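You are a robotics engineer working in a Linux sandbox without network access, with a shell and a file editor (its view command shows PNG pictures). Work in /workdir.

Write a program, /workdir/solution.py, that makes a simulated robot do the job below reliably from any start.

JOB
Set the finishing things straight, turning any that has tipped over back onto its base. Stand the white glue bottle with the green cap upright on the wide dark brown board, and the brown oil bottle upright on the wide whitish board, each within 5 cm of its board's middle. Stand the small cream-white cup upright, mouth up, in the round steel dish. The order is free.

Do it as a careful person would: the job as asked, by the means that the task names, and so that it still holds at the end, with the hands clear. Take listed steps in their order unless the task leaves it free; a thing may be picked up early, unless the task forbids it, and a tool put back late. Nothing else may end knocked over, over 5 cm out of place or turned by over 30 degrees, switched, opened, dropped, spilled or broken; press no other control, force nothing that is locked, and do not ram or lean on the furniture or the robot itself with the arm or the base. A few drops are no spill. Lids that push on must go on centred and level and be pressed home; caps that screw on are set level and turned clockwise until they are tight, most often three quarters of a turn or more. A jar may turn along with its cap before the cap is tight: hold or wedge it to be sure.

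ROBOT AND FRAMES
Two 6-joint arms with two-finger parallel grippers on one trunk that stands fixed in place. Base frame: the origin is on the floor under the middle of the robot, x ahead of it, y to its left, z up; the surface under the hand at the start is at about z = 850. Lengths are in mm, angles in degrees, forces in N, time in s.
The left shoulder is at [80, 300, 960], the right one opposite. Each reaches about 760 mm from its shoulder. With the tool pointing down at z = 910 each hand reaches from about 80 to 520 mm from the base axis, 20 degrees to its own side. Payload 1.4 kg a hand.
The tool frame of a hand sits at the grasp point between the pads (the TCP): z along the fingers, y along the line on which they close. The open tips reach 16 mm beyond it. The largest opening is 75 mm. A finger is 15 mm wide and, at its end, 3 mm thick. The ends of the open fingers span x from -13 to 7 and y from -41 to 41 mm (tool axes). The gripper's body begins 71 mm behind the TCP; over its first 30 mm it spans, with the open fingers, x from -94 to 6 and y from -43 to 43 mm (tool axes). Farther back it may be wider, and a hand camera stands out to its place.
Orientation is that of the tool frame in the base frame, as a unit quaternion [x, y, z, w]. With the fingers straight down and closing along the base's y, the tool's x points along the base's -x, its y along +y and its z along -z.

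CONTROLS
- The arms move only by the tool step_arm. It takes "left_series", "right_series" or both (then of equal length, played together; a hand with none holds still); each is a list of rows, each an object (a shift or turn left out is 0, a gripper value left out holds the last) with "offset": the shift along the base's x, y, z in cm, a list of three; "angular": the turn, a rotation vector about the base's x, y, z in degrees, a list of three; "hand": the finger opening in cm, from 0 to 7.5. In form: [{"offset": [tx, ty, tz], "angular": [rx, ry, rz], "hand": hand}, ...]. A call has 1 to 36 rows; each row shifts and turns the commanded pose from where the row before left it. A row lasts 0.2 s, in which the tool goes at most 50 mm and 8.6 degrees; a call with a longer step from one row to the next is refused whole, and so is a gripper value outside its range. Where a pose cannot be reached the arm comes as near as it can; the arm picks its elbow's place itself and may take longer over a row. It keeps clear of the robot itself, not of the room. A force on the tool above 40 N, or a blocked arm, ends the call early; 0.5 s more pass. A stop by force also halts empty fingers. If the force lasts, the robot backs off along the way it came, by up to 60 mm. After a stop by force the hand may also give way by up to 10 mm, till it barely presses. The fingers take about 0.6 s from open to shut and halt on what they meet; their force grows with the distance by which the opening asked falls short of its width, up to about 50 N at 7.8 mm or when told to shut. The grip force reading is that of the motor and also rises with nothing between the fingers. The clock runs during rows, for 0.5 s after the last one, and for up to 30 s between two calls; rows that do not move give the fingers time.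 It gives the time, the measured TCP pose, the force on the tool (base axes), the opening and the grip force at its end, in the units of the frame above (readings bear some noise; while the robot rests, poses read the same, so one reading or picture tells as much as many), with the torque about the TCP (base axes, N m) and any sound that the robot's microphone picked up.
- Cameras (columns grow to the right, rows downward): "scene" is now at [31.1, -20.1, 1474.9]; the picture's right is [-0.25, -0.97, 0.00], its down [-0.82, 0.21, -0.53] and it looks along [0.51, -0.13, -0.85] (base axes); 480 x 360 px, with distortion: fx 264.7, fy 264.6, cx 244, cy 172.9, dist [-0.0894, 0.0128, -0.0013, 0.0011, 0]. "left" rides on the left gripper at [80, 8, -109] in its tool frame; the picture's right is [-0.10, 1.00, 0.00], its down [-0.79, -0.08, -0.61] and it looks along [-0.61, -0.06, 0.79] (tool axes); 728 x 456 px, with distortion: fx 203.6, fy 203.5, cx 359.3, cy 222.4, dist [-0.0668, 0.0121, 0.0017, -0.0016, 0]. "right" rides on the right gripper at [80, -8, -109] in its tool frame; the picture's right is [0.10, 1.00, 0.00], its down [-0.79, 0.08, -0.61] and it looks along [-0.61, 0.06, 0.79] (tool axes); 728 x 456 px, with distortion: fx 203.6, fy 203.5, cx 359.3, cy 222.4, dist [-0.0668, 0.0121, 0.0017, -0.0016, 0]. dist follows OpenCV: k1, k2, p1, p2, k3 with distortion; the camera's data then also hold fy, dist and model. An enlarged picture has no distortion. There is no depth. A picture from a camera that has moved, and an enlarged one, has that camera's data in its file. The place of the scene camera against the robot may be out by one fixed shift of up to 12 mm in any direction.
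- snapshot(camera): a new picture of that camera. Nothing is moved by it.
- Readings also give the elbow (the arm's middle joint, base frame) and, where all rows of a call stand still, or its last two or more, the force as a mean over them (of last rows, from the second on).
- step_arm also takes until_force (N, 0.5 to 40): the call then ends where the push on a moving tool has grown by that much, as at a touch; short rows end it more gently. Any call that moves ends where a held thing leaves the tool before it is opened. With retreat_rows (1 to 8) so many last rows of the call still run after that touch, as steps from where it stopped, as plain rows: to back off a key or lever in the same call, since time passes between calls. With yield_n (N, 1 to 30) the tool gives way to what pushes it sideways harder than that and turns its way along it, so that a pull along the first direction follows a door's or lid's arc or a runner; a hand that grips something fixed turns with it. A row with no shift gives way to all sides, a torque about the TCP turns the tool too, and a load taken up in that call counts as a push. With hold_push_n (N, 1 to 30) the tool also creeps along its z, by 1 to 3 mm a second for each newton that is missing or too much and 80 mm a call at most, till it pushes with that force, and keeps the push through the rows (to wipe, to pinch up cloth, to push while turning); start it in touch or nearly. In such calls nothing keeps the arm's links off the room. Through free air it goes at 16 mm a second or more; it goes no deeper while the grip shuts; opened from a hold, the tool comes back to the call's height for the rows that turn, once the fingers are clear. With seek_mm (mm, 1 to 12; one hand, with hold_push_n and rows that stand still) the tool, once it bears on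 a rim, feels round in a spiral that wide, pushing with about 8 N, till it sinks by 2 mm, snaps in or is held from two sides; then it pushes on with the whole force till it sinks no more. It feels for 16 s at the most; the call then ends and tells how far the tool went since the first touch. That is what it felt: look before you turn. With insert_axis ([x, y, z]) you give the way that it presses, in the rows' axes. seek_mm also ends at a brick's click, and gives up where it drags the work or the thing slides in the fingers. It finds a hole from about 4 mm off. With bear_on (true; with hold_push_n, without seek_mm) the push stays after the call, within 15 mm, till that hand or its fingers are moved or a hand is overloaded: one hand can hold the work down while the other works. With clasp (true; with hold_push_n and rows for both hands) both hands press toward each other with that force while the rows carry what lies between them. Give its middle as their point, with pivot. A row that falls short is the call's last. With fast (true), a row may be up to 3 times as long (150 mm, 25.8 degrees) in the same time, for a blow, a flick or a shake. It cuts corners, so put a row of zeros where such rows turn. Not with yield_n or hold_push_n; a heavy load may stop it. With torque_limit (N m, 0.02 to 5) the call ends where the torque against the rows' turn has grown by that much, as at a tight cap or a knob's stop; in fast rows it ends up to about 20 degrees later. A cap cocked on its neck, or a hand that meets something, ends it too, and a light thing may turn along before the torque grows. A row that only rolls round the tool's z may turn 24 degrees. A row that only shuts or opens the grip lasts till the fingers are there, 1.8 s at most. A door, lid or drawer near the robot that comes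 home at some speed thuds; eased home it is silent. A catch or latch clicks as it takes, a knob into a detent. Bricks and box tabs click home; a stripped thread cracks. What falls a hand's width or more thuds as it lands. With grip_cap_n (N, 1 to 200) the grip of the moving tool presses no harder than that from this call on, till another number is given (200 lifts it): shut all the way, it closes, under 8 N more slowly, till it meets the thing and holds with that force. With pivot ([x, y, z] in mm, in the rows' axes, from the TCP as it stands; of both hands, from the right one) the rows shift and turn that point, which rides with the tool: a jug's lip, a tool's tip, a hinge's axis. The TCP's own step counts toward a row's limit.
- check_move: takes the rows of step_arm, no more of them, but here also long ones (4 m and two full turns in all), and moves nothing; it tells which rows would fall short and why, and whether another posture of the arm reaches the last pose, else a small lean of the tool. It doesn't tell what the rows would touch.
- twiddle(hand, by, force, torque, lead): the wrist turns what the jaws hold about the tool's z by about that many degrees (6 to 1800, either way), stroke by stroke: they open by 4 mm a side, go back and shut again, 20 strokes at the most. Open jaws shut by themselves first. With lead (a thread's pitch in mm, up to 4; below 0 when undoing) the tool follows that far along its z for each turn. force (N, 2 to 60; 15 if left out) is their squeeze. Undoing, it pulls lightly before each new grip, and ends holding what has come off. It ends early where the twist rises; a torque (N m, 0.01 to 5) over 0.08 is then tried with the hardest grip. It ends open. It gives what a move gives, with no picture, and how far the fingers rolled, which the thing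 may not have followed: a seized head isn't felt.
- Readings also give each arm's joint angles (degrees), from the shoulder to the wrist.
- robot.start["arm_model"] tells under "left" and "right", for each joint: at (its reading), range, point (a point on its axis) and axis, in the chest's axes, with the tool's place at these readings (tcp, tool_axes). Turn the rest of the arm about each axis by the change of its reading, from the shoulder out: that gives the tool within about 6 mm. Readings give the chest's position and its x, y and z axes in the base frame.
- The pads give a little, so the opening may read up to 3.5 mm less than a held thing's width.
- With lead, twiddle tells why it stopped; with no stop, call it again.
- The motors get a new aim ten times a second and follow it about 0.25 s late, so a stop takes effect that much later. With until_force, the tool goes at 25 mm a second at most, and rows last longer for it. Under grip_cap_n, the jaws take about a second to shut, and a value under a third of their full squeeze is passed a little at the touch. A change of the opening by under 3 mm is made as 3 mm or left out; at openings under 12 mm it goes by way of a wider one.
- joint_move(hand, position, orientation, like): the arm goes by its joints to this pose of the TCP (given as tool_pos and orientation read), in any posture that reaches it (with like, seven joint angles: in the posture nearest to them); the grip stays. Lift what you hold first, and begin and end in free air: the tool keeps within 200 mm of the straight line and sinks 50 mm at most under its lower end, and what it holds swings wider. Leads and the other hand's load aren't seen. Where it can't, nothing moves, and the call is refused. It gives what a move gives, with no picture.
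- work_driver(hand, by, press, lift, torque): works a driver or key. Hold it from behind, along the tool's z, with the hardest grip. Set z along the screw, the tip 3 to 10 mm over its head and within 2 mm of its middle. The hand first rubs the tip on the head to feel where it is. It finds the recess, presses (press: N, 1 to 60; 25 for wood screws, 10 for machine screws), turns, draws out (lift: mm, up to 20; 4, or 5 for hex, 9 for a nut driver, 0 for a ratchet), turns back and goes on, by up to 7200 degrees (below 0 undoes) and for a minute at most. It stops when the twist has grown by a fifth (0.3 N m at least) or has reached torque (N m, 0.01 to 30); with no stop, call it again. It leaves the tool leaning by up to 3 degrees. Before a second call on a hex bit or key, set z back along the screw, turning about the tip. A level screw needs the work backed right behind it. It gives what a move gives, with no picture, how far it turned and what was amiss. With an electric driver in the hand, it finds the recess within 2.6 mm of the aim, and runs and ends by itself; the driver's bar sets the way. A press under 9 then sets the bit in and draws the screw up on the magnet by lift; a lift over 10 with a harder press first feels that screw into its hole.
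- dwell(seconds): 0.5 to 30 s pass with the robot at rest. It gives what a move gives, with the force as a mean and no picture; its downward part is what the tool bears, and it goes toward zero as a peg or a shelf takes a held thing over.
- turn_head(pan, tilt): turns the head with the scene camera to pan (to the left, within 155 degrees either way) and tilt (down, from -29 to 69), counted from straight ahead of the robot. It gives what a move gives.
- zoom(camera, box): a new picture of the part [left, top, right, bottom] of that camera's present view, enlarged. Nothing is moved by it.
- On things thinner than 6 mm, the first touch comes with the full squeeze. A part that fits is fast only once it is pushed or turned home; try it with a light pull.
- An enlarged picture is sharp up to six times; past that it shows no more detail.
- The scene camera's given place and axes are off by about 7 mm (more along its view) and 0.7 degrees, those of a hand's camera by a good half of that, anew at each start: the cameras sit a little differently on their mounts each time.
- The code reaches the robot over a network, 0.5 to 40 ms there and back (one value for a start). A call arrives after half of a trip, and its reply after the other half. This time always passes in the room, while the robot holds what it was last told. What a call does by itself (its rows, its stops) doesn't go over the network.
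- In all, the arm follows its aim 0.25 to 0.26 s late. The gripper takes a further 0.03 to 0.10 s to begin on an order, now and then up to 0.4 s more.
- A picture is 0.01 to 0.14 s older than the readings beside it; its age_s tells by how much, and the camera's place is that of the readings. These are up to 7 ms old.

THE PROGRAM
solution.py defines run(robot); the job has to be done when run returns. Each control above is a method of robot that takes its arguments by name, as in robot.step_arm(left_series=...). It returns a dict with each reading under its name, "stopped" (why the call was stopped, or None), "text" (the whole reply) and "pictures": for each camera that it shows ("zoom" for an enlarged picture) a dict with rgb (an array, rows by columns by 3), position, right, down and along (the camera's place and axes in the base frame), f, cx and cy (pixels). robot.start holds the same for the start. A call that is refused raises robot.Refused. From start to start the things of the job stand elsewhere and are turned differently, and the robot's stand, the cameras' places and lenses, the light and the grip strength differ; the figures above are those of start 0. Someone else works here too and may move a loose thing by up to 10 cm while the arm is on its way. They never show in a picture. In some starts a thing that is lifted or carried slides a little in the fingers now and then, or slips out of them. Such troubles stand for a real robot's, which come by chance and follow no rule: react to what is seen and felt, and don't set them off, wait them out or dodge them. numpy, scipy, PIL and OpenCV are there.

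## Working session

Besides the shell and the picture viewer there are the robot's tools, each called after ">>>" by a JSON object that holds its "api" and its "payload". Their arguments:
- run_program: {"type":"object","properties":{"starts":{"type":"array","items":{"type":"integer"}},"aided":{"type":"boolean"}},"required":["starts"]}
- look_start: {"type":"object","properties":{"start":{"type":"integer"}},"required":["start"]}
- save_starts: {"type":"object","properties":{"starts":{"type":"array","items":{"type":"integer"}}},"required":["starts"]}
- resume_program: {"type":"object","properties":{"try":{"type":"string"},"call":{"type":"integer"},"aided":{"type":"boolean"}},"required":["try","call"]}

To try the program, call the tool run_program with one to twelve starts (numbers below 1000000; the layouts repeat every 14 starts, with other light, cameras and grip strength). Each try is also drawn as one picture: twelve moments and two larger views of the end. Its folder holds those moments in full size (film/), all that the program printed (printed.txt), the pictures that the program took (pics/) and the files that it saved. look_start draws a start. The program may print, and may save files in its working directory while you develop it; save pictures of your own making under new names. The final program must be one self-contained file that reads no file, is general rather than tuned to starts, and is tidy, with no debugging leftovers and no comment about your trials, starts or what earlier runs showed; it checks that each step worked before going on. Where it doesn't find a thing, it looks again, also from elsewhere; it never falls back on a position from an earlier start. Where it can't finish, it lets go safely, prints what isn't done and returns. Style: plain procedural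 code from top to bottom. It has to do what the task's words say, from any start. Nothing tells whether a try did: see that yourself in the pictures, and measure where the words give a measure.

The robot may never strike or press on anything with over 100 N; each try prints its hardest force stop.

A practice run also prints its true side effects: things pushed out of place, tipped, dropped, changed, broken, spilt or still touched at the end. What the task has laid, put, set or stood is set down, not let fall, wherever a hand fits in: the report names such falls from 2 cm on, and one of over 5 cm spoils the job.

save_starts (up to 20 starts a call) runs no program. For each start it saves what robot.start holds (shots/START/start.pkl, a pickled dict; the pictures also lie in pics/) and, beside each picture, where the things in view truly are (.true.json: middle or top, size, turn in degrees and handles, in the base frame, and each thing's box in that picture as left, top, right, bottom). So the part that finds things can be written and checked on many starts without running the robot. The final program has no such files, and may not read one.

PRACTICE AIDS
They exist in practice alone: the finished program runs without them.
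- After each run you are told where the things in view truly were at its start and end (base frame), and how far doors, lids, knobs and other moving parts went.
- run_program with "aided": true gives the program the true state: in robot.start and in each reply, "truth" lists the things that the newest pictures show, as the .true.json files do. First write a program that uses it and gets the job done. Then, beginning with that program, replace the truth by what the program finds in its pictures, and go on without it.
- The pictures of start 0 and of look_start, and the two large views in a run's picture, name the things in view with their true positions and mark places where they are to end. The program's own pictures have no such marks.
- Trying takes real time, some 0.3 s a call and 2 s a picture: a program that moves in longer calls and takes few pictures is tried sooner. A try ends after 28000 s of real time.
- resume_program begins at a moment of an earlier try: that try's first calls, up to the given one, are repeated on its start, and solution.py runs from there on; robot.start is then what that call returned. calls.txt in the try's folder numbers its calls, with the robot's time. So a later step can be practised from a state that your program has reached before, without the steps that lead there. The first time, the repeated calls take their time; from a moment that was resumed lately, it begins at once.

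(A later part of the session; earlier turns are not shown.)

>>> {"api": "run_program", "payload": {"starts": [28,29,30,31,32,33,34,35], "aided": true}}

```text
start 28: the program ran to its end; ended at 314 s after 189 calls; force stops 0; side effects: none; picture: runs/008_start28/film.png
truly, at the start (base frame, mm): glue bottle middle [347.0, -272.0, 880.0], turned -17.0 degrees; walnut board middle [714.0, -91.0, 861.0], turned 179.0 degrees; oil bottle middle [514.0, 105.0, 944.0], turned -90.0 degrees; ash board middle [596.0, 229.0, 860.0], turned -5.0 degrees; oil dish middle [423.0, -23.0, 891.0], turned -85.0 degrees; lid middle [323.0, -348.0, 880.0], turned -17.0 degrees; steel parts dish middle [513.0, -377.0, 871.0], turned 128.0 degrees; tape measure middle [450.0, -160.0, 883.0], turned -90.0 degrees; rubber stamp middle [465.0, 120.0, 889.0], turned -96.0 degrees; lid middle [514.0, 105.0, 1033.0], turned -90.0 degrees; oak rail middle [450.0, 570.0, 865.0], turned -90.0 degrees; wood shaving middle [590.0, -500.0, 852.0], turned -128.0 degrees; duct tape middle [517.0, -10.0, 874.0], turned -90.0 degrees; right dowel middle [670.0, 460.0, 898.0], slid to 0.0 (shut 0.0, open 14.0); glue brush middle [720.0, -280.0, 857.0], turned -90.0 degrees; wood shaving middle [600.0, -570.0, 853.0], turned 8.0 degrees
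truly, at the end (base frame, mm): glue bottle middle [716.0, -90.0, 956.0], turned 179.0 degrees; walnut board middle [714.0, -91.0, 861.0], turned 179.0 degrees; oil bottle middle [601.0, 226.0, 964.0], turned -75.0 degrees; ash board middle [596.0, 229.0, 860.0], turned -5.0 degrees; oil dish middle [516.0, -379.0, 887.0], turned -152.0 degrees; spare dish top [513.0, -377.0, 864.0], turned 128.0 degrees; oak rail middle [450.0, 570.0, 865.0], turned -90.0 degrees; ash offcut middle [365.0, 690.0, 862.0], turned -60.0 degrees; walnut offcut middle [430.0, 720.0, 862.0], turned -90.0 degrees; steel parts dish middle [513.0, -377.0, 871.0], turned 128.0 degrees; vice screw bar middle [235.0, -850.0, 896.0], turned to 0.0 degrees (shut 0.0, open 200.0); vice jaw middle [310.0, -850.0, 920.0], slid to 0.0 (shut 0.0, open 80.0); wood shaving middle [590.0, -500.0, 852.0], turned -128.0 degrees; wood shaving middle [600.0, -570.0, 853.0], turned 8.0 degrees; oak stick middle [570.0, -680.0, 862.0], turned 0.0 degrees; tape measure middle [450.0, -160.0, 883.0], turned -90.0 degrees
truly, parts that move: right dowel slides from 0 (shut) to 14 (open) mm: 0 at the start, 0 to 0 on the way, 0 at the end; middle bench drawer slides from 0 (shut) to 360 (open) mm: 0 at the start, 0 to 0 on the way, 0 at the end; vice jaw slides from 0 (shut) to 80 (open) mm: 0 at the start, 0 to 0 on the way, 0 at the end; vice screw bar turns from 0 (shut) to 200 (open) degrees: 0 at the start, 0 to 0 on the way, 0 at the end; right bench drawer slides from 0 (shut) to 360 (open) mm: 0 at the start, 0 to 0 on the way, 0 at the end
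glue bottle: the right arm was stopped: stopped in row 8 (right hand): the held thing left the tool; the commanded pose is now the measured one
Both bottles and the cup stand upright on their places.

start 29: the program ran to its end; ended at 371 s after 232 calls; force stops 0; side effects: none; picture: runs/008_start29/film.png
truly, at the start (base frame, mm): glue bottle middle [403.0, -228.0, 880.0], turned -10.0 degrees; walnut board middle [726.0, 75.0, 861.0], turned -98.0 degrees; oil bottle middle [564.0, 155.0, 944.0], turned -90.0 degrees; ash board middle [588.0, 295.0, 860.0], turned 167.0 degrees; oil dish middle [473.0, 27.0, 891.0], turned -85.0 degrees; spare dish top [563.0, -265.0, 864.0], turned 66.0 degrees; lid middle [389.0, -307.0, 880.0], turned -10.0 degrees; rubber stamp middle [515.0, 170.0, 889.0], turned -96.0 degrees; steel parts dish middle [563.0, -265.0, 871.0], turned 66.0 degrees; lid middle [564.0, 155.0, 1033.0], turned -90.0 degrees; tape measure middle [499.0, -106.0, 883.0], turned -94.0 degrees; duct tape middle [567.0, 40.0, 874.0], turned -90.0 degrees; oak rail middle [500.0, 620.0, 865.0], turned -90.0 degrees; middle bench drawer middle [579.0, 75.0, 695.0], slid to 0.0 (shut 0.0, open 360.0); right dowel middle [720.0, 510.0, 898.0], slid to 0.0 (shut 0.0, open 14.0); right bench drawer middle [579.0, -515.0, 695.0], slid to 0.0 (shut 0.0, open 360.0)
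truly, at the end (base frame, mm): glue bottle middle [728.0, 67.0, 956.0], turned -177.0 degrees; walnut board middle [726.0, 75.0, 861.0], turned -98.0 degrees; oil bottle middle [593.0, 292.0, 964.0], turned -71.0 degrees; ash board middle [588.0, 295.0, 860.0], turned 167.0 degrees; oil dish middle [559.0, -267.0, 887.0], turned -155.0 degrees; spare dish top [563.0, -265.0, 864.0], turned 66.0 degrees; oak rail middle [500.0, 620.0, 865.0], turned -90.0 degrees; vice screw bar middle [285.0, -800.0, 896.0], turned to 0.0 degrees (shut 0.0, open 200.0); ash offcut middle [415.0, 740.0, 862.0], turned -60.0 degrees; vice jaw middle [360.0, -800.0, 920.0], slid to 0.0 (shut 0.0, open 80.0); walnut offcut middle [480.0, 770.0, 862.0], turned -90.0 degrees; lid middle [593.0, 292.0, 1053.0], turned -71.0 degrees; steel parts dish middle [563.0, -265.0, 871.0], turned 66.0 degrees; oak stick middle [620.0, -630.0, 862.0], turned 0.0 degrees; wood shaving middle [640.0, -450.0, 852.0], turned -128.0 degrees; wood shaving middle [650.0, -520.0, 853.0], turned 8.0 degrees
truly, parts that move: middle bench drawer slides from 0 (shut) to 360 (open) mm: 0 at the start, 0 to 0 on the way, 0 at the end; right dowel slides from 0 (shut) to 14 (open) mm: 0 at the start, 0 to 0 on the way, 0 at the end; right bench drawer slides from 0 (shut) to 360 (open) mm: 0 at the start, 0 to 0 on the way, 0 at the end; vice screw bar turns from 0 (shut) to 200 (open) degrees: 0 at the start, 0 to 0 on the way, 0 at the end; vice jaw slides from 0 (shut) to 80 (open) mm: 0 at the start, 0 to 0 on the way, 0 at the end
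Both bottles and the cup stand upright on their places.

start 30: the program ran to its end; ended at 452 s after 253 calls; force stops 0; side effects: none; picture: runs/008_start30/film.png
truly, at the start (base frame, mm): glue bottle middle [491.0, -253.0, 879.0], turned -1.0 degrees; walnut board middle [769.0, -6.0, 861.0], turned -17.0 degrees; oil bottle middle [564.0, 155.0, 944.0], turned -90.0 degrees; ash board middle [695.0, 219.0, 860.0], turned 88.0 degrees; oil dish middle [473.0, 27.0, 891.0], turned -85.0 degrees; spare dish top [633.0, -257.0, 864.0], turned -79.0 degrees; lid middle [488.0, -332.0, 878.0], turned -1.0 degrees; rubber stamp middle [515.0, 170.0, 889.0], turned -96.0 degrees; tape measure middle [500.0, -110.0, 883.0], turned -90.0 degrees; steel parts dish middle [633.0, -257.0, 871.0], turned -79.0 degrees; lid middle [564.0, 155.0, 1033.0], turned -90.0 degrees; duct tape middle [567.0, 40.0, 874.0], turned -90.0 degrees; oak rail middle [500.0, 620.0, 865.0], turned -90.0 degrees; right bench drawer middle [579.0, -515.0, 695.0], slid to 0.0 (shut 0.0, open 360.0); middle bench drawer middle [579.0, 75.0, 695.0], slid to 0.0 (shut 0.0, open 360.0); glue brush middle [770.0, -230.0, 857.0], turned -90.0 degrees
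truly, at the end (base frame, mm): glue bottle middle [744.0, -22.0, 956.0], turned 42.0 degrees; walnut board middle [769.0, -6.0, 861.0], turned -17.0 degrees; oil bottle middle [703.0, 210.0, 964.0], turned -83.0 degrees; ash board middle [695.0, 219.0, 860.0], turned 88.0 degrees; oil dish middle [634.0, -257.0, 887.0], turned 171.0 degrees; spare dish top [633.0, -257.0, 864.0], turned -79.0 degrees; vice screw bar middle [285.0, -800.0, 896.0], turned to 0.0 degrees (shut 0.0, open 200.0); vice jaw middle [360.0, -800.0, 920.0], slid to 0.0 (shut 0.0, open 80.0); oak rail middle [500.0, 620.0, 865.0], turned -90.0 degrees; ash offcut middle [415.0, 740.0, 862.0], turned -60.0 degrees; walnut offcut middle [480.0, 770.0, 862.0], turned -90.0 degrees; oak stick middle [620.0, -630.0, 862.0], turned 0.0 degrees; wood shaving middle [640.0, -450.0, 852.0], turned -128.0 degrees; wood shaving middle [650.0, -520.0, 853.0], turned 8.0 degrees; rubber stamp middle [513.0, 171.0, 889.0], turned -98.0 degrees
truly, parts that move: right bench drawer slides from 0 (shut) to 360 (open) mm: 0 at the start, 0 to 0 on the way, 0 at the end; middle bench drawer slides from 0 (shut) to 360 (open) mm: 0 at the start, 0 to 0 on the way, 0 at the end; right dowel slides from 0 (shut) to 14 (open) mm: 0 at the start, 0 to 0 on the way, 0 at the end; vice screw bar turns from 0 (shut) to 200 (open) degrees: 0 at the start, 0 to 0 on the way, 0 at the end; vice jaw slides from 0 (shut) to 80 (open) mm: 0 at the start, 0 to 0 on the way, 0 at the end
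glue bottle: the right arm was stopped: stopped in row 14 (right hand): the arm was blocked; the commanded pose is now the measured one
cup: the cup lies otherwise than it seemed
cup: the cup lies otherwise than it seemed
Both bottles and the cup stand upright on their places.

start 31: the program ran to its end; ended at 305 s after 189 calls; force stops 0; side effects: none; picture: runs/008_start31/film.png
truly, at the start (base frame, mm): glue bottle middle [491.0, -253.0, 879.0], turned -1.0 degrees; walnut board middle [700.0, 10.0, 861.0], turned -82.0 degrees; oil bottle middle [564.0, 155.0, 944.0], turned -90.0 degrees; ash board middle [700.0, 280.0, 860.0], turned -96.0 degrees; oil dish middle [473.0, 27.0, 891.0], turned -85.0 degrees; spare dish top [631.0, -278.0, 864.0], turned -168.0 degrees; lid middle [488.0, -332.0, 878.0], turned -1.0 degrees; rubber stamp middle [515.0, 170.0, 889.0], turned -96.0 degrees; tape measure middle [500.0, -110.0, 883.0], turned -90.0 degrees; steel parts dish middle [631.0, -278.0, 871.0], turned -168.0 degrees; lid middle [564.0, 155.0, 1033.0], turned -90.0 degrees; duct tape middle [567.0, 40.0, 874.0], turned -90.0 degrees; wood shaving middle [650.0, -520.0, 853.0], turned 8.0 degrees; right bench drawer middle [579.0, -515.0, 695.0], slid to 0.0 (shut 0.0, open 360.0); oak rail middle [500.0, 620.0, 865.0], turned -90.0 degrees; middle bench drawer middle [579.0, 75.0, 695.0], slid to 0.0 (shut 0.0, open 360.0)
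truly, at the end (base frame, mm): glue bottle middle [706.0, 7.0, 956.0], turned 60.0 degrees; walnut board middle [700.0, 10.0, 861.0], turned -82.0 degrees; oil bottle middle [706.0, 284.0, 964.0], turned -74.0 degrees; ash board middle [700.0, 280.0, 860.0], turned -96.0 degrees; oil dish middle [629.0, -281.0, 887.0], turned -178.0 degrees; spare dish top [631.0, -278.0, 864.0], turned -168.0 degrees; oak rail middle [500.0, 620.0, 865.0], turned -90.0 degrees; vice screw bar middle [285.0, -800.0, 896.0], turned to 0.0 degrees (shut 0.0, open 200.0); ash offcut middle [415.0, 740.0, 862.0], turned -60.0 degrees; vice jaw middle [360.0, -800.0, 920.0], slid to 0.0 (shut 0.0, open 80.0); walnut offcut middle [480.0, 770.0, 862.0], turned -90.0 degrees; oak stick middle [620.0, -630.0, 862.0], turned 0.0 degrees; wood shaving middle [640.0, -450.0, 852.0], turned -128.0 degrees; wood shaving middle [650.0, -520.0, 853.0], turned 8.0 degrees; rubber stamp middle [514.0, 170.0, 889.0], turned -97.0 degrees
truly, parts that move: right bench drawer slides from 0 (shut) to 360 (open) mm: 0 at the start, 0 to 0 on the way, 0 at the end; middle bench drawer slides from 0 (shut) to 360 (open) mm: 0 at the start, 0 to 0 on the way, 0 at the end; right dowel slides from 0 (shut) to 14 (open) mm: 0 at the start, 0 to 0 on the way, 0 at the end; vice screw bar turns from 0 (shut) to 200 (open) degrees: 0 at the start, 0 to 0 on the way, 0 at the end; vice jaw slides from 0 (shut) to 80 (open) mm: 0 at the start, 0 to 0 on the way, 0 at the end
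Both bottles and the cup stand upright on their places.

start 32: the program ran to its end; ended at 345 s after 201 calls; force stops 0; side effects: none; picture: runs/008_start32/film.png
truly, at the start (base frame, mm): glue bottle middle [441.0, -253.0, 879.0], turned -1.0 degrees; walnut board middle [650.0, 10.0, 861.0], turned -82.0 degrees; oil bottle middle [514.0, 155.0, 944.0], turned -90.0 degrees; ash board middle [646.0, 303.0, 860.0], turned 90.0 degrees; oil dish middle [423.0, 27.0, 891.0], turned -85.0 degrees; spare dish top [572.0, -327.0, 864.0], turned 157.0 degrees; lid middle [438.0, -332.0, 878.0], turned -1.0 degrees; rubber stamp middle [465.0, 170.0, 889.0], turned -96.0 degrees; tape measure middle [450.0, -110.0, 883.0], turned -90.0 degrees; lid middle [514.0, 155.0, 1033.0], turned -90.0 degrees; steel parts dish middle [572.0, -327.0, 871.0], turned 157.0 degrees; duct tape middle [517.0, 40.0, 874.0], turned -90.0 degrees; middle bench drawer middle [529.0, 75.0, 695.0], slid to 0.0 (shut 0.0, open 360.0); oak rail middle [450.0, 620.0, 865.0], turned -90.0 degrees; right dowel middle [670.0, 510.0, 898.0], slid to 0.0 (shut 0.0, open 14.0); right bench drawer middle [529.0, -515.0, 695.0], slid to 0.0 (shut 0.0, open 360.0)
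truly, at the end (base frame, mm): glue bottle middle [657.0, 13.0, 956.0], turned 29.0 degrees; walnut board middle [650.0, 10.0, 861.0], turned -82.0 degrees; oil bottle middle [638.0, 308.0, 964.0], turned -73.0 degrees; ash board middle [646.0, 303.0, 860.0], turned 90.0 degrees; oil dish middle [573.0, -328.0, 887.0], turned -168.0 degrees; spare dish top [572.0, -327.0, 864.0], turned 157.0 degrees; oak rail middle [450.0, 620.0, 865.0], turned -90.0 degrees; ash offcut middle [365.0, 740.0, 862.0], turned -60.0 degrees; vice jaw middle [310.0, -800.0, 920.0], slid to 0.0 (shut 0.0, open 80.0); vice screw bar middle [235.0, -800.0, 896.0], turned to 0.0 degrees (shut 0.0, open 200.0); walnut offcut middle [430.0, 770.0, 862.0], turned -90.0 degrees; wood shaving middle [590.0, -450.0, 852.0], turned -128.0 degrees; oak stick middle [570.0, -630.0, 862.0], turned 0.0 degrees; wood shaving middle [600.0, -520.0, 853.0], turned 8.0 degrees; steel parts dish middle [572.0, -327.0, 871.0], turned 157.0 degrees; walnut stick middle [570.0, -705.0, 862.0], turned 5.0 degrees
truly, parts that move: middle bench drawer slides from 0 (shut) to 360 (open) mm: 0 at the start, 0 to 0 on the way, 0 at the end; right dowel slides from 0 (shut) to 14 (open) mm: 0 at the start, 0 to 0 on the way, 0 at the end; right bench drawer slides from 0 (shut) to 360 (open) mm: 0 at the start, 0 to 0 on the way, 0 at the end; vice jaw slides from 0 (shut) to 80 (open) mm: 0 at the start, 0 to 0 on the way, 0 at the end; vice screw bar turns from 0 (shut) to 200 (open) degrees: 0 at the start, 0 to 0 on the way, 0 at the end; left dowel slides from 0 (shut) to 14 (open) mm: 0 at the start, 0 to 0 on the way, 0 at the end
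oil bottle: the left arm was stopped: stopped in row 3 (left hand): the arm was blocked; the commanded pose is now the measured one
glue bottle: the right arm was stopped: stopped in row 6 (right hand): the held thing left the tool; the commanded pose is now the measured one
cup: the cup lies otherwise than it seemed
Both bottles and the cup stand upright on their places.

start 33: the program ran to its end; ended at 419 s after 253 calls; force stops 0; side effects: none; picture: runs/008_start33/film.png
truly, at the start (base frame, mm): glue bottle middle [346.0, -210.0, 880.0], turned -9.0 degrees; walnut board middle [650.0, 10.0, 861.0], turned -82.0 degrees; oil bottle middle [514.0, 155.0, 944.0], turned -90.0 degrees; ash board middle [555.0, 364.0, 860.0], turned 4.0 degrees; oil dish middle [423.0, 27.0, 891.0], turned -85.0 degrees; spare dish top [517.0, -256.0, 864.0], turned 9.0 degrees; lid middle [333.0, -288.0, 880.0], turned -9.0 degrees; steel parts dish middle [517.0, -256.0, 871.0], turned 9.0 degrees; rubber stamp middle [465.0, 170.0, 889.0], turned -96.0 degrees; tape measure middle [450.0, -110.0, 883.0], turned -90.0 degrees; lid middle [514.0, 155.0, 1033.0], turned -90.0 degrees; duct tape middle [517.0, 40.0, 874.0], turned -90.0 degrees; wood shaving middle [600.0, -520.0, 853.0], turned 8.0 degrees; right bench drawer middle [529.0, -515.0, 695.0], slid to 0.0 (shut 0.0, open 360.0); oak rail middle [450.0, 620.0, 865.0], turned -90.0 degrees; middle bench drawer middle [529.0, 75.0, 695.0], slid to 0.0 (shut 0.0, open 360.0)
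truly, at the end (base frame, mm): glue bottle middle [653.0, 15.0, 956.0], turned -147.0 degrees; walnut board middle [650.0, 10.0, 861.0], turned -82.0 degrees; oil bottle middle [561.0, 366.0, 964.0], turned -66.0 degrees; ash board middle [555.0, 364.0, 860.0], turned 4.0 degrees; oil dish middle [519.0, -256.0, 887.0], turned -160.0 degrees; spare dish top [517.0, -256.0, 864.0], turned 9.0 degrees; oak rail middle [450.0, 620.0, 865.0], turned -90.0 degrees; vice jaw middle [310.0, -800.0, 920.0], slid to 0.0 (shut 0.0, open 80.0); vice screw bar middle [235.0, -800.0, 896.0], turned to 0.0 degrees (shut 0.0, open 200.0); ash offcut middle [365.0, 740.0, 862.0], turned -60.0 degrees; lid middle [561.0, 366.0, 1053.0], turned -66.0 degrees; oak stick middle [570.0, -630.0, 862.0], turned 0.0 degrees; wood shaving middle [590.0, -450.0, 852.0], turned -128.0 degrees; wood shaving middle [600.0, -520.0, 853.0], turned 8.0 degrees; steel parts dish middle [517.0, -256.0, 871.0], turned 9.0 degrees; rubber stamp middle [464.0, 171.0, 889.0], turned -98.0 degrees
truly, parts that move: right bench drawer slides from 0 (shut) to 360 (open) mm: 0 at the start, 0 to 0 on the way, 0 at the end; middle bench drawer slides from 0 (shut) to 360 (open) mm: 0 at the start, 0 to 0 on the way, 0 at the end; right dowel slides from 0 (shut) to 14 (open) mm: 0 at the start, 0 to 0 on the way, 0 at the end; vice screw bar turns from 0 (shut) to 200 (open) degrees: 0 at the start, 0 to 0 on the way, 0 at the end; vice jaw slides from 0 (shut) to 80 (open) mm: 0 at the start, 0 to 0 on the way, 0 at the end; left dowel slides from 0 (shut) to 14 (open) mm: 0 at the start, 0 to 0 on the way, 0 at the end
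oil bottle: the left arm was stopped: stopped in row 6 (left hand): the held thing left the tool; the commanded pose is now the measured one
oil bottle: the left arm was stopped: stopped in row 6 (left hand): the held thing left the tool; the commanded pose is now the measured one
cup: the cup lies otherwise than it seemed
Both bottles and the cup stand upright on their places.

start 34: the program ran to its end; ended at 372 s after 243 calls; force stops 0; side effects: none; picture: runs/008_start34/film.png
truly, at the start (base frame, mm): glue bottle middle [541.0, -303.0, 879.0], turned -1.0 degrees; walnut board middle [757.0, -33.0, 861.0], turned -83.0 degrees; oil bottle middle [614.0, 105.0, 944.0], turned -90.0 degrees; ash board middle [687.0, 249.0, 860.0], turned -14.0 degrees; oil dish middle [523.0, -23.0, 891.0], turned -85.0 degrees; spare dish top [690.0, -296.0, 864.0], turned -23.0 degrees; rubber stamp middle [565.0, 120.0, 889.0], turned -96.0 degrees; lid middle [538.0, -382.0, 878.0], turned -1.0 degrees; oak rail middle [550.0, 570.0, 865.0], turned -90.0 degrees; lid middle [614.0, 105.0, 1033.0], turned -90.0 degrees; vice jaw middle [410.0, -850.0, 920.0], slid to 0.0 (shut 0.0, open 80.0); right bench drawer middle [629.0, -565.0, 695.0], slid to 0.0 (shut 0.0, open 360.0); oak stick middle [670.0, -680.0, 862.0], turned 0.0 degrees; duct tape middle [617.0, -10.0, 874.0], turned -90.0 degrees; ash offcut middle [465.0, 690.0, 862.0], turned -60.0 degrees; right dowel middle [770.0, 460.0, 898.0], slid to 0.0 (shut 0.0, open 14.0)
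truly, at the end (base frame, mm): glue bottle middle [755.0, -23.0, 956.0], turned 59.0 degrees; walnut board middle [757.0, -33.0, 861.0], turned -83.0 degrees; oil bottle middle [685.0, 246.0, 964.0], turned -81.0 degrees; ash board middle [687.0, 249.0, 860.0], turned -14.0 degrees; oil dish middle [697.0, -298.0, 887.0], turned -179.0 degrees; spare dish top [691.0, -297.0, 864.0], turned -24.0 degrees; ash offcut middle [465.0, 690.0, 862.0], turned -60.0 degrees; oak rail middle [550.0, 570.0, 865.0], turned -90.0 degrees; vice screw bar middle [335.0, -850.0, 896.0], turned to 0.0 degrees (shut 0.0, open 200.0); walnut offcut middle [530.0, 720.0, 862.0], turned -90.0 degrees; vice jaw middle [410.0, -850.0, 920.0], slid to 0.0 (shut 0.0, open 80.0)
truly, parts that move: vice jaw slides from 0 (shut) to 80 (open) mm: 0 at the start, 0 to 0 on the way, 0 at the end; right bench drawer slides from 0 (shut) to 360 (open) mm: 0 at the start, 0 to 0 on the way, 0 at the end; right dowel slides from 0 (shut) to 14 (open) mm: 0 at the start, 0 to 0 on the way, 0 at the end; middle bench drawer slides from 0 (shut) to 360 (open) mm: 0 at the start, 0 to 0 on the way, 0 at the end; left bench drawer slides from 0 (shut) to 360 (open) mm: 0 at the start, 0 to 0 on the way, 0 at the end; vice screw bar turns from 0 (shut) to 200 (open) degrees: 0 at the start, 0 to 0 on the way, 0 at the end
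glue bottle: the right arm was stopped: stopped in row 10 (right hand): the held thing left the tool; the commanded pose is now the measured one
Not done: the cup does not stand on its steel dish.

start 35: the program ran to its end; ended at 447 s after 279 calls; force stops 0; side effects: none; picture: runs/008_start35/film.png
truly, at the start (base frame, mm): glue bottle middle [491.0, -253.0, 879.0], turned -1.0 degrees; walnut board middle [714.0, 8.0, 861.0], turned -91.0 degrees; oil bottle middle [564.0, 155.0, 944.0], turned -90.0 degrees; ash board middle [696.0, 321.0, 860.0], turned 95.0 degrees; oil dish middle [473.0, 27.0, 891.0], turned -85.0 degrees; spare dish top [600.0, -285.0, 864.0], turned 124.0 degrees; lid middle [488.0, -332.0, 878.0], turned -1.0 degrees; rubber stamp middle [515.0, 170.0, 889.0], turned -96.0 degrees; steel parts dish middle [600.0, -285.0, 871.0], turned 124.0 degrees; tape measure middle [500.0, -110.0, 883.0], turned -90.0 degrees; lid middle [564.0, 155.0, 1033.0], turned -90.0 degrees; duct tape middle [567.0, 40.0, 874.0], turned -90.0 degrees; wood shaving middle [650.0, -520.0, 853.0], turned 8.0 degrees; oak rail middle [500.0, 620.0, 865.0], turned -90.0 degrees; right bench drawer middle [579.0, -515.0, 695.0], slid to 0.0 (shut 0.0, open 360.0); middle bench drawer middle [579.0, 75.0, 695.0], slid to 0.0 (shut 0.0, open 360.0)
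truly, at the end (base frame, mm): glue bottle middle [717.0, 8.0, 956.0], turned 42.0 degrees; walnut board middle [714.0, 8.0, 861.0], turned -91.0 degrees; oil bottle middle [703.0, 314.0, 964.0], turned -77.0 degrees; ash board middle [696.0, 321.0, 860.0], turned 95.0 degrees; oil dish middle [636.0, -257.0, 887.0], turned -148.0 degrees; spare dish top [636.0, -256.0, 864.0], turned 133.0 degrees; oak rail middle [500.0, 620.0, 865.0], turned -90.0 degrees; vice screw bar middle [285.0, -800.0, 896.0], turned to 0.0 degrees (shut 0.0, open 200.0); ash offcut middle [415.0, 740.0, 862.0], turned -60.0 degrees; vice jaw middle [360.0, -800.0, 920.0], slid to 0.0 (shut 0.0, open 80.0); walnut offcut middle [480.0, 770.0, 862.0], turned -90.0 degrees; oak stick middle [620.0, -630.0, 862.0], turned 0.0 degrees; wood shaving middle [640.0, -450.0, 852.0], turned -128.0 degrees; rubber stamp middle [514.0, 171.0, 889.0], turned -97.0 degrees; wood shaving middle [650.0, -520.0, 853.0], turned 8.0 degrees
truly, parts that move: right bench drawer slides from 0 (shut) to 360 (open) mm: 0 at the start, 0 to 0 on the way, 0 at the end; middle bench drawer slides from 0 (shut) to 360 (open) mm: 0 at the start, 0 to 0 on the way, 0 at the end; right dowel slides from 0 (shut) to 14 (open) mm: 0 at the start, 0 to 0 on the way, 0 at the end; vice screw bar turns from 0 (shut) to 200 (open) degrees: 0 at the start, 0 to 0 on the way, 0 at the end; vice jaw slides from 0 (shut) to 80 (open) mm: 0 at the start, 0 to 0 on the way, 0 at the end
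oil bottle: the left arm was stopped: stopped in row 7 (left hand): the held thing left the tool; the commanded pose is now the measured one
Both bottles and the cup stand upright on their places.
```

```bash
cd /workdir; grep -h "^\[.*\] \(arm\|  bench\|head shift\)" runs/008*/dev.txt | cut -c9-100; for s in 28 32 34; do echo == $s; grep -B9 -A8 "left the tool" runs/008_start$s/dev.txt | grep -v ">>>" | cut -c1-250 | head -24; done
```

```text
head shift [0.  0.  2.1]
  bench right sc 0.53 [  5.7   7.1 -11.9] [ 0.   2.9 -0.7]
arm right [2.6 0.3 0.7] [13.9  8.4 -4.6]
  bench left sc 0.63 [ 4.2 14.9  0.9] [ 1.3 -0.1 -1.2]
arm left [0.6 0.2 1.8] [ 5.6 13.9  2.6]
head shift [-0.  -0.  -4.9]
  bench right sc 0.57 [-5.  -6.8  0.9] [-1.2 -0.6  0. ]
arm right [-0.1  0.8 -1.1] [-6.5 -4.1  0.8]
  bench left sc 0.63 [ 0.6 10.5 -3.5] [ 2.   1.  -2.1]
arm left [2.1 0.5 2.8] [6.4 9.1 2. ]
head shift [ -0.   -0.  -11.9]
  bench right sc 0.52 [-2.6  3.4  7.6] [ 2.4 -1.5 -2.9]
arm right [-2.9  1.   3.6] [-10.9   2.6  -0.3]
  bench left sc 0.61 [-0.5  6.5 19.7] [-1.9 -4.4  1.6]
arm left [-5.2 -0.6 -2. ] [-15.4   8.4   4.5]
head shift [ -0.   -0.  -15.9]
  bench right sc 0.61 [9.8 1.4 1.6] [-1.4 -1.1  3. ]
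arm right [ 0.1 -1.5 -3.2] [10.2 -0.6  1.1]
  bench left sc 0.50 [  9.1   0.6 -11.8] [0.6 4.9 1.2]
arm left [ 4.7 -0.9 -0.8] [23.4 -3.2  1.3]
head shift [-0.  -0.  -5.8]
  bench right sc 0.56 [ -4.4 -12.8   1.5] [ 2.1  0.1 -0.8]
arm right [-0.8 -0.6  2.3] [ -5.6 -16.2  -1.2]
  bench left sc 0.61 [  4.3  -5.  -29.4] [-0.2  8.   0.8]
arm left [ 7.4  0.2 -1.6] [ 29.   -6.6 -10.1]
head shift [0.  0.  4.1]
  bench right sc 0.51 [1.  3.2 6.9] [-3.8 -4.2  1.5]
arm right [-2.2  1.3 -4.7] [-8.6  9.   0.7]
  bench left sc 0.61 [ 4.1  8.  -4.8] [ 0.6  1.1 -1.3]
arm left [1.5 0.8 1.2] [ 9.   8.7 -0.9]
head shift [-0.  -0.  -4.9]
  bench right sc 0.50 [  7.3 -16.5 -16.7] [-3.1  4.4  1.5]
arm right [ 5.6  0.4 -3. ] [ 23.8 -10.9  -1.4]
  bench left sc 0.61 [  5.   -0.2 -15.7] [-0.2  3.8 -0.5]
arm left [ 3.7  0.8 -0.3] [17.2  0.5 -6.1]
head shift [-0. -0. -2.]
  bench right sc 0.56 [-5.2 -1.1 -1. ] [-0.4  0.6 -0.5]
arm right [0.7 0.6 0. ] [-3.6  0.7  1.1]
  bench left sc 0.58 [-6.7 14.  -0.3] [1.1 0.9 1.3]
arm left [ 1.1 -1.6 -0.1] [-4.9  9.1  3.4]
== 28
[140.5]   sight #25 glue bottle sc 0.76 d [-0.2 -0.2 -0.2] rot [ 0.   0.2 -0.1] world [ 349.3 -265.   877.8] tilt 89.9 err [ 2.3  7.  -2.2] ttilt 90 open 75.1 g 0
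[142.9]   reach 1 calls -> [-1.  -0.3  0.6] [0.1 0.5 0.1] F [-1.1 -0.5  1.8] lag [ 0.3  0.6  0.3 -0.7  0.4  0.6]
[142.9]   sight #26 glue bottle sc 0.72 d [ 0.3 -0.3 -0.3] rot [-0.  -0.3  0.1] world [ 349.1 -264.6  878.2] tilt 89.6 err [ 2.1  7.4 -1.8] ttilt 90 open 75.1 g 0
[145.2]   reach 1 calls -> [ 0.7  0.5 -0.5] [ 0.1 -0.2 -0.3] F [-0.9 -0.4  2.2] lag [ 0.3  0.6  0.  -0.1  0.5  0.3]
[147.9]   fingers 0 58.5 g 49.1 moved [ 0.1 -0.  -0.3]
[147.9]       ~~ truth glue bottle [347.0, -272.0, 880.0] -> [343.0, -272.0, 880.0] tilt 90 call 93
[150.4]       ~~ truth glue bottle [343.0, -272.0, 882.0] -> [346.0, -273.0, 887.0] tilt 89 call 95
[151.6]   reach 3 calls -> [-0.4 -1.5  0.2] [-0.4  0.4  0.1] F [ 0.8 -0.2 -3. ] lag [ 0.1 -0.9 -0.6 -0.5 -1.1  0.2]
[151.6]       ~~ truth glue bottle [346.0, -273.0, 887.0] -> [344.0, -273.0, 880.0] tilt 90 call 96
[151.6]   !! call 96 stopped in row 8 (right hand): the held thing left the tool; the commanded pose is now the measured one | right joints allow a turn about the tool's z of: [20.0, -220.0] stopped in row 8 (right hand): the held thing left the tool
[156.9]   fingers 75 75.1 g 0.1 moved [ 0.  -0.2  0. ]
[159.3]   search glue bottle 1.42 next -1.00 [ 349.3 -265.8  880. ] tilt 90 1.2s
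[159.3]   measure #27 glue bottle sc 1.38 (0.67+0.72) [ 347.1 -266.5  880.1] tilt 90 err [3.1 6.5 0.1] ttilt 90
[159.3] look #28 missing [] 1.5s
[159.3]   path to [ 240. -500. 1010.] margin 28 top 1010 0.6s
[166.6]     leg err [-0.1  2.3  2.8]
[167.9] look #29 missing [] 0.2s
[167.9] PLAN glue bottle right [ 5.  0. 86.] lean 18 q [-15.   3. 131.  43. -18.  92.]   2.0s call 103
== 32
[144.3]       ~~ truth glue bottle [441.0, -253.0, 879.0] -> [436.0, -254.0, 881.0] tilt 90 call 87
[145.6]       ~~ truth glue bottle [436.0, -254.0, 881.0] -> [440.0, -253.0, 884.0] tilt 90 call 88
[146.9]   reach 3 calls -> [-1.2 -0.5 -2.3] [-0.5  0.8  0.2] F [-1.1 -0.1 -4. ] lag [ 0.  -1.1 -0.6 -0.2 -0.9  0. ]
[146.9]       ~~ truth glue bottle [440.0, -253.0, 884.0] -> [442.0, -265.0, 930.0] tilt 90 call 89
[149.3]   reach 1 calls -> [ 0.5  0.8 -3.6] [-0.5 -0.  -0.2] F [-0.8 -0.6 -3.4] lag [-0.3 -1.2 -1.2  0.6 -1.4 -0.5]
[149.3]   sight #27 glue bottle sc 0.64 d [-0.  -0.3 -0.5] rot [-0.   0.3  0. ] world [ 439.5 -280.6  931. ] tilt 90.1 err [ -2.5 -15.6   1. ] ttilt 90 open 57.5 g 60
[149.3]   placing (array([651.8,  -0.6, 872. ]), array([ 23.,  50.,  71., -18., -21.,  -7.])) 0.1s
[149.3]   path to [ 655.9    3.2 1011.5] margin 26 top 1014 2.4s
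[149.3]       ~~ truth glue bottle [442.0, -265.0, 930.0] -> [463.0, -265.0, 880.0] tilt 90 call 91
[149.3]   !! call 91 stopped in row 6 (right hand): the held thing left the tool; the commanded pose is now the measured one | right joints allow a turn about the tool's z of: [40.0, -200.0] heard: thud stops so far: 1 stopped in row 6 (right hand): 
[157.0]   fingers 75 75.0 g 0.1 moved [-0.1 -0.3 -0.3]
[159.3]   search glue bottle 1.49 next 0.76 [ 465.9 -279.8  880. ] tilt 90 1.3s
[159.3]   measure #28 glue bottle sc 1.41 (0.72+0.68) [ 464.3 -280.4  880.1] tilt 90 err [  1.3 -15.4   0.1] ttilt 90
[159.3] look #29 missing [] 1.6s
[159.3]   path to [ 240. -500. 1010.] margin 28 top 1010 0.7s
[166.2]     leg err [3.  0.2 4.8]
[167.3] look #30 missing [] 0.2s
[167.3] PLAN glue bottle right [ 5.  0. 72.] lean 12 q [ -4.  29.  95.  51. -12.  81.]   4.2s call 98
== 34
[153.1]   fingers 0 58.1 g 50.0 moved [ 0.7 -0.2 -0.3]
[156.5]   reach 3 calls -> [-2.3 -0.6 -2.7] [-0.4  0.7  0. ] F [-5.2 -0.2 -3.8] lag [ 0.  -0.7 -0.6 -0.4 -1.2  0.1]
[156.5]       ~~ truth glue bottle [539.0, -304.0, 883.0] -> [542.0, -317.0, 929.0] tilt 90 call 101
[158.9]   reach 1 calls -> [ 0.8 -0.5 -3.6] [-0.5 -0.   0.1] F [-3.3  2.6 -4.3] lag [-0.1 -0.9 -1.   0.3 -1.6  0.1]
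[158.9]   sight #26 glue bottle sc 0.60 d [-0.5  0.3  0.1] rot [-0.   0.6  0.2] world [ 544.  -334.   932.4] tilt 90.4 err [  2.  -17.    3.4] ttilt 90 open 58.1 g 50
[158.9]   placing (array([764.3, -36.9, 872. ]), array([ 18.,  67.,  46., -22., -20.,   1.])) 0.1s
[158.9]   path to [ 769.4  -33.6 1012.5] margin 27 top 1015 2.4s
[158.9]       ~~ truth glue bottle [542.0, -317.0, 929.0] -> [582.0, -275.0, 893.0] tilt 80 call 103
[158.9]       ~~ truth tape measure [550.0, -160.0, 883.0] -> [545.0, -154.0, 883.0] tilt 1 call 103
[158.9]   !! call 103 stopped in row 10 (right hand): the held thing left the tool; the commanded pose is now the measured one | right joints allow a turn about the tool's z of: [40.0, -200.0] stopped in row 10 (right hand): the held thing left the t
[164.5]       ~~ truth glue bottle [582.0, -275.0, 893.0] -> [553.0, -281.0, 880.0] tilt 90 call 104
[167.0]   fingers 75 74.6 g 0.1 moved [-0.2 -0.5 -0.9]
[169.3]   search glue bottle 1.59 next 1.01 [ 564.5 -291.7  880. ] tilt 90 1.3s
[169.3]   measure #27 glue bottle sc 1.25 (0.55+0.77) [ 564.  -294.5  880.2] tilt 90 err [ 11.  -13.5   0.2] ttilt 90
[169.3]   search tape measure 0.92 next 0.42 [ 554.8 -160.6  882.5] tilt 0 0.6s
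[169.3]   measure #28 tape measure sc 0.99 (0.61+0.27) [ 553.6 -161.4  882.5] tilt 0 err [ 8.6 -7.4 -0.5] ttilt 1
[169.3] look #29 missing [] 2.2s
[169.3]   path to [ 240. -500. 1010.] margin 28 top 1011 0.7s
```

```bash
cd /workdir; for s in 33 35; do echo == $s; grep -B7 -A10 "!!.*left the tool" runs/008_start$s/dev.txt | grep -v ">>>" | cut -c1-210; done
```

```text
== 33
[ 73.1]   sight #16 oil bottle sc 0.65 d [ 0.5 -0.8 -0.4] rot [-0.  -0.5  0. ] world [516.1 159.2 948.5] tilt 1.0 err [2.1 4.2 4.5] ttilt 0 open 75.0 g 0
[ 75.1]   reach 1 calls -> [-0.3 -0.7 -0.5] [ 0.1 -0.1 -0.2] F [-3.4  1.4  1.4] lag [-0.   0.4 -0.5 -0.3  0.1 -0.3]
[ 77.8]   fingers 0 62.1 g 53.6 moved [ 0.6 -0.5  1. ]
[ 79.1]       ~~ truth oil bottle [514.0, 154.0, 944.0] -> [511.0, 154.0, 945.0] tilt 2 call 47
[ 82.5]       ~~ truth oil bottle [510.0, 154.0, 945.0] -> [513.0, 153.0, 950.0] tilt 1 call 50
[ 83.7]   reach 5 calls -> [-0.2 -0.5 -0.8] [-0.1  0.1 -0. ] F [ 2.1  0.1 -3.7] lag [ 0.  -1.4 -0.9 -2.8  0.1 -0.1]
[ 83.7]       ~~ truth oil bottle [513.0, 153.0, 950.0] -> [513.0, 148.0, 944.0] tilt 1 call 51
[ 83.7]   !! call 51 stopped in row 6 (left hand): the held thing left the tool; the commanded pose is now the measured one | left joints allow a turn about the tool's z of: [120.0, -110.0] stopped in row 6 (le
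[ 91.9]   lowered to [ 2.  -0.2 54.9] [-0.7 -1.5  0.1] 0.7/3 0.0/3 0.3/4 0.3/5 relax [0.2 0.3 1.3]
[ 94.0]   fingers 75 75.0 g 0.1 moved [-0.   0.1 -0.1]
[ 96.4]   search oil bottle 0.53 next 0.40 [525.3 154.3 945.8] tilt 0 1.1s
[ 96.4]   search stamp 0.62 next 0.56 [536.1 159.6 889. ] tilt 0 0.7s
[ 96.4]   measure #17 stamp sc 0.55 (0.24+0.34) [540.9 157.5 889. ] tilt 0 err [ 76.9 -13.5   0. ] ttilt 0
[ 96.4] look #18 missing ['oil bottle'] 2.1s
[ 96.4]   path to [ 240.  500. 1010.] margin 28 top 1029 0.2s
[105.0]     leg err [-2.1 -5.6 -1.3]
[106.2]   search oil bottle 1.02 next 0.57 [525.1 153.9 945.7] tilt 0 1.2s
--
[125.0]   reach 2 calls -> [ 0.2  0.3 -0.3] [0.1 0.1 0.1] F [-3.   1.9  0.2] lag [-0.1  0.5 -0.5 -0.7  0.  -0.3]
[125.0]   sight #24 oil bottle sc 0.61 d [ 0.5 -2.  -0.2] rot [-0.  -0.4  0.1] world [518.5 152.1 948.2] tilt 0.8 err [2.5 4.1 4.2] ttilt 0 open 75.0 g 0
[127.0]   reach 1 calls -> [-0.2 -0.6  0.7] [-0.1 -0.1 -0.4] F [-4.   1.8  0.4] lag [-0.1  0.5 -0.5 -0.7 -0.5 -0.4]
[129.8]   fingers 0 61.6 g 53.5 moved [1.1 0.3 0.6]
[134.7]       ~~ truth oil bottle [513.0, 148.0, 945.0] -> [515.0, 147.0, 948.0] tilt 1 call 82
[135.8]   reach 5 calls -> [-0.8  0.2 -2.2] [0.2 0.6 0.1] F [ 2.1  0.3 -3.2] lag [-0.  -1.2 -0.6 -4.  -0.  -0.2]
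[135.8]       ~~ truth oil bottle [515.0, 147.0, 948.0] -> [516.0, 148.0, 944.0] tilt 1 call 83
[135.8]   !! call 83 stopped in row 6 (left hand): the held thing left the tool; the commanded pose is now the measured one | left joints allow a turn about the tool's z of: [110.0, -110.0] stopped in row 6 (le
[144.0]   lowered to [ 1.8 -0.9 55. ] [-0.6 -1.5 -0.2] 1.1/3 0.0/4 0.2/4 0.2/3 relax [ 0.4 -0.   1.6]
[146.1]   fingers 75 75.0 g 0.1 moved [-0.1 -0.1 -0.4]
[148.5]   search oil bottle 0.69 next 0.34 [527.7 153.1 945.8] tilt 0 1.2s
[148.5]   measure #25 oil bottle sc 0.80 (0.50+0.21) [526.4 150.8 945.8] tilt 0 err [7.4 4.8 1.8] ttilt 0
[148.5] look #26 missing [] 1.4s
[148.5]   path to [ 240.  500. 1010.] margin 12 top 1029 0.5s
[157.0]     leg err [-2.4 -5.4 -1.6]
[158.1] look #27 missing [] 0.2s
[158.1] PLAN oil bottle left [  5.   0. 100.] lean 18 q [-17.  12. 129. -34.   4.   1.]   0.3s call 95
== 35
[ 70.7]   reach 1 calls -> [-0.   0.7  2.1] [ 0.1 -0.3  0.2] F [-3.3 -0.9  0.1] lag [-0.   0.5 -0.6  0.2  0.1  0.3]
[ 70.7]   sight #17 oil bottle sc 0.58 d [-0.   2.5  0.1] rot [ 0.1 -0.7 -0.3] world [558.1 171.  948.9] tilt 0.5 err [-5.9 16.   4.9] ttilt 0 open 75.0 g 0
[ 76.3]   reach 4 calls -> [ 0.4  0.2 -0.7] [-0.1 -0.1 -0.1] F [ 2.4 -1.8  1. ] lag [-0.1  0.3  0.2  0.5 -0.4  0.1]
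[ 79.4]   fingers 0 61.4 g 52.8 moved [-0.2 -0.4 -0.5]
[ 80.6]       ~~ truth oil bottle [564.0, 155.0, 944.0] -> [561.0, 156.0, 945.0] tilt 2 call 49
[ 86.7]   reach 6 calls -> [-0.2  0.2 -1.4] [0.1 0.2 0.2] F [ 1.2 -0.3 -2.3] lag [-0.  -1.1 -0.5 -3.4  0.   0.1]
[ 86.7]       ~~ truth oil bottle [564.0, 156.0, 949.0] -> [567.0, 149.0, 944.0] tilt 1 call 54
[ 86.7]   !! call 54 stopped in row 7 (left hand): the held thing left the tool; the commanded pose is now the measured one | left joints allow a turn about the tool's z of: [120.0, -110.0] stopped in row 7 (le
[ 95.6]   lowered to [ 1.2 -0.2 55.8] [-0.4 -1.4  0.1] 0.3/2 0.2/4 0.2/5 0.3/5 relax [ 0.1 -0.1  1.8]
[ 97.8]   fingers 75 75.0 g 0.0 moved [0. 0. 0.]
[100.1]   search oil bottle 0.70 next 0.52 [565.7 158.  945.8] tilt 0 1.2s
[100.1]   measure #18 oil bottle sc 0.87 (0.46+0.39) [564.4 156.1 945.8] tilt 0 err [-4.6  8.1  1.8] ttilt 0
[100.1]   search stamp 0.26 next 0.24 [578.6 105.5 889. ] tilt 0 0.7s
[100.1] look #19 missing [] 2.1s
[100.1]   path to [ 240.  500. 1010.] margin 7 top 1028 0.5s
[109.3]     leg err [-1.3 -4.7  1. ]
[110.4] look #20 missing [] 0.1s
```

```bash
cd /workdir; for s in 30 32; do echo == $s; grep -B12 -A12 "!!.*blocked" runs/008_start$s/dev.txt | grep -v ">>>" | cut -c1-230; done
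```

```text
== 30
[257.9]       ~~ truth glue bottle [431.0, -273.0, 927.0] -> [433.0, -272.0, 937.0] tilt 90 call 153
[259.0]   reach 2 calls -> [ 0.6 -0.3  3.1] [-0.2 -0.2 -0. ] F [ 0.8  0.  -3.8] lag [ 0.1 -0.9 -1.1  0.5 -1.3  0.1]
[259.0]   sight #39 glue bottle sc 0.73 d [ 0.9  1.  -2.1] rot [ 0.   0.1 -0.2] world [ 436.1 -269.6  935.2] tilt 88.7 err [ 3.1  2.4 -1.8] ttilt 90 open 57.2 g 58
[259.0]   placing (array([754.6, -13.2, 872. ]), array([ 20.,  78.,  26., -11., -11.,  -4.])) 0.0s
[259.0]   path to [ 761.6   -9.7 1024.7] margin -2 top 1122 1.8s
[259.0]       ~~ truth glue bottle [433.0, -272.0, 937.0] -> [522.0, -200.0, 1023.0] tilt 76 call 155
[264.6]     leg err [-5.3 -2.8  4.9]
[264.6]       ~~ truth glue bottle [522.0, -200.0, 1023.0] -> [634.0, -105.0, 1080.0] tilt 31 call 156
[269.1]     leg err [-4.8  1.7 -8.1]
[269.1]       ~~ truth glue bottle [634.0, -105.0, 1080.0] -> [742.0, -23.0, 958.0] tilt 6 call 157
[273.2]     leg err [-0.5  1.6 20.1]
[273.2]       ~~ truth glue bottle [742.0, -23.0, 958.0] -> [747.0, -20.0, 957.0] tilt 4 call 158
[276.9]   !! call 159 stopped in row 14 (right hand): the arm was blocked; the commanded pose is now the measured one | right joints allow a turn about the tool's z of: [10.0, -110.0] stops so far: 1 stopped in row 14 (right hand)
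[287.8]   lowered to [ 0.4  0.8 56.8] [ 0.4 -1.3  0.1] 0.5/1 0.2/2 0.7/2 -0.0/2 relax [-1.1 -0.4  3.1]
[289.3]   fingers 75 75.0 g 0.1 moved [-1.2 -0.7 -4.2]
[291.4]   search glue bottle 1.16 next 0.80 [758.  -23.7 957.7] tilt 0 1.2s
[291.4]   measure #40 glue bottle sc 1.17 (0.69+0.38) [757.6 -24.2 957.8] tilt 0 err [13.6 -2.2  1.8] ttilt 0
[291.4] look #41 missing [] 1.5s
[291.4]   path to [ 240. -500. 1010.] margin 0 top 1025 0.7s
[303.4]     leg err [ 4.3 -4.1  9.2]
[304.7] look #42 missing [] 0.2s
[304.7] PLAN cup right [  0.  -40.5  34. ] lean 58 q [34. 30. 93. 15.  2. -7.]   0.1s call 172
[307.9]   fingers 28 27.9 g 0.0 moved [-0.2 -0.2 -1. ]
[307.9]   path to [469.3  -5.  965.7] margin 25 top 1018 0.5s
== 32
[ 85.2]   path to [ 651.5  295.4 1025.4] margin 2 top 1053 0.7s
[ 85.2]       ~~ truth oil bottle [526.0, 150.0, 992.0] -> [582.0, 219.0, 1048.0] tilt 7 call 53
[ 88.9]     leg err [-4.   1.3  9.6]
[ 88.9]       ~~ truth oil bottle [582.0, 219.0, 1048.0] -> [612.0, 259.0, 1024.0] tilt 1 call 54
[ 90.8]       ~~ truth oil bottle [612.0, 259.0, 1024.0] -> [650.0, 308.0, 1017.0] tilt 2 call 55
[ 92.5]       ~~ truth oil bottle [650.0, 308.0, 1017.0] -> [647.0, 307.0, 1012.0] tilt 1 call 56
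[ 93.6]   reach 1 calls -> [ 0.7  0.6 -0.8] [0.2 0.3 0.2] F [-1.9 -0.1 -3.5] lag [ 0.1 -0.7 -0.7 -3.2  0.3 -0.5]
[ 93.6]   sight #18 oil bottle sc 0.53 d [3.1 0.  0.2] rot [ 0.2 -0.9 -0.5] world [ 646.1  295.  1017. ] tilt 0.8 err [ -0.9 -12.    5. ] ttilt 1 open 61.2 g 58
[ 93.6] look #19 missing [] 0.2s
[ 93.6]   placing (array([646.1, 294.4, 870. ]), array([  0.,  22., 107., -29.,  -0.,   1.])) 0.0s
[ 93.6]       ~~ truth oil bottle [647.0, 307.0, 1012.0] -> [647.0, 307.0, 1008.0] tilt 0 call 59
[ 95.6]       ~~ truth oil bottle [647.0, 307.0, 1008.0] -> [640.0, 307.0, 990.0] tilt 3 call 60
[ 95.6]   !! call 60 stopped in row 3 (left hand): the arm was blocked; the commanded pose is now the measured one | left joints allow a turn about the tool's z of: [110.0, -120.0] stops so far: 1 stopped in row 3 (left hand): the
[ 97.2]       ~~ truth oil bottle [640.0, 307.0, 990.0] -> [638.0, 307.0, 980.0] tilt 4 call 61
[ 98.3]       ~~ truth oil bottle [638.0, 307.0, 980.0] -> [640.0, 307.0, 973.0] tilt 4 call 62
[ 99.4]       ~~ truth oil bottle [640.0, 307.0, 973.0] -> [640.0, 307.0, 966.0] tilt 3 call 63
[106.9]   lowered to [ 1.7 -0.9 29.9] [-0.  -1.3  0.1] 9.3/-0 7.6/-0 6.4/-1 1.9/1 0.5/-1 0.2/2 0.9/2 relax [0.2 0.2 1.8]
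[106.9]       ~~ truth oil bottle [642.0, 308.0, 965.0] -> [638.0, 308.0, 964.0] tilt 0 call 69
[108.4]   fingers 75 74.9 g 0.0 moved [5.  0.2 8.9]
[110.7]   search oil bottle 0.55 next 0.49 [640.2 301.8 965.7] tilt 0 1.1s
[110.7] look #20 missing ['oil bottle'] 1.3s
[110.7]   path to [ 240.  500. 1010.] margin 28 top 1010 0.2s
[117.9]     leg err [ -1.7 -10.4  11.2]
[119.7]   search oil bottle 1.27 next 0.58 [640.9 300.8 965.8] tilt 0 1.2s
```

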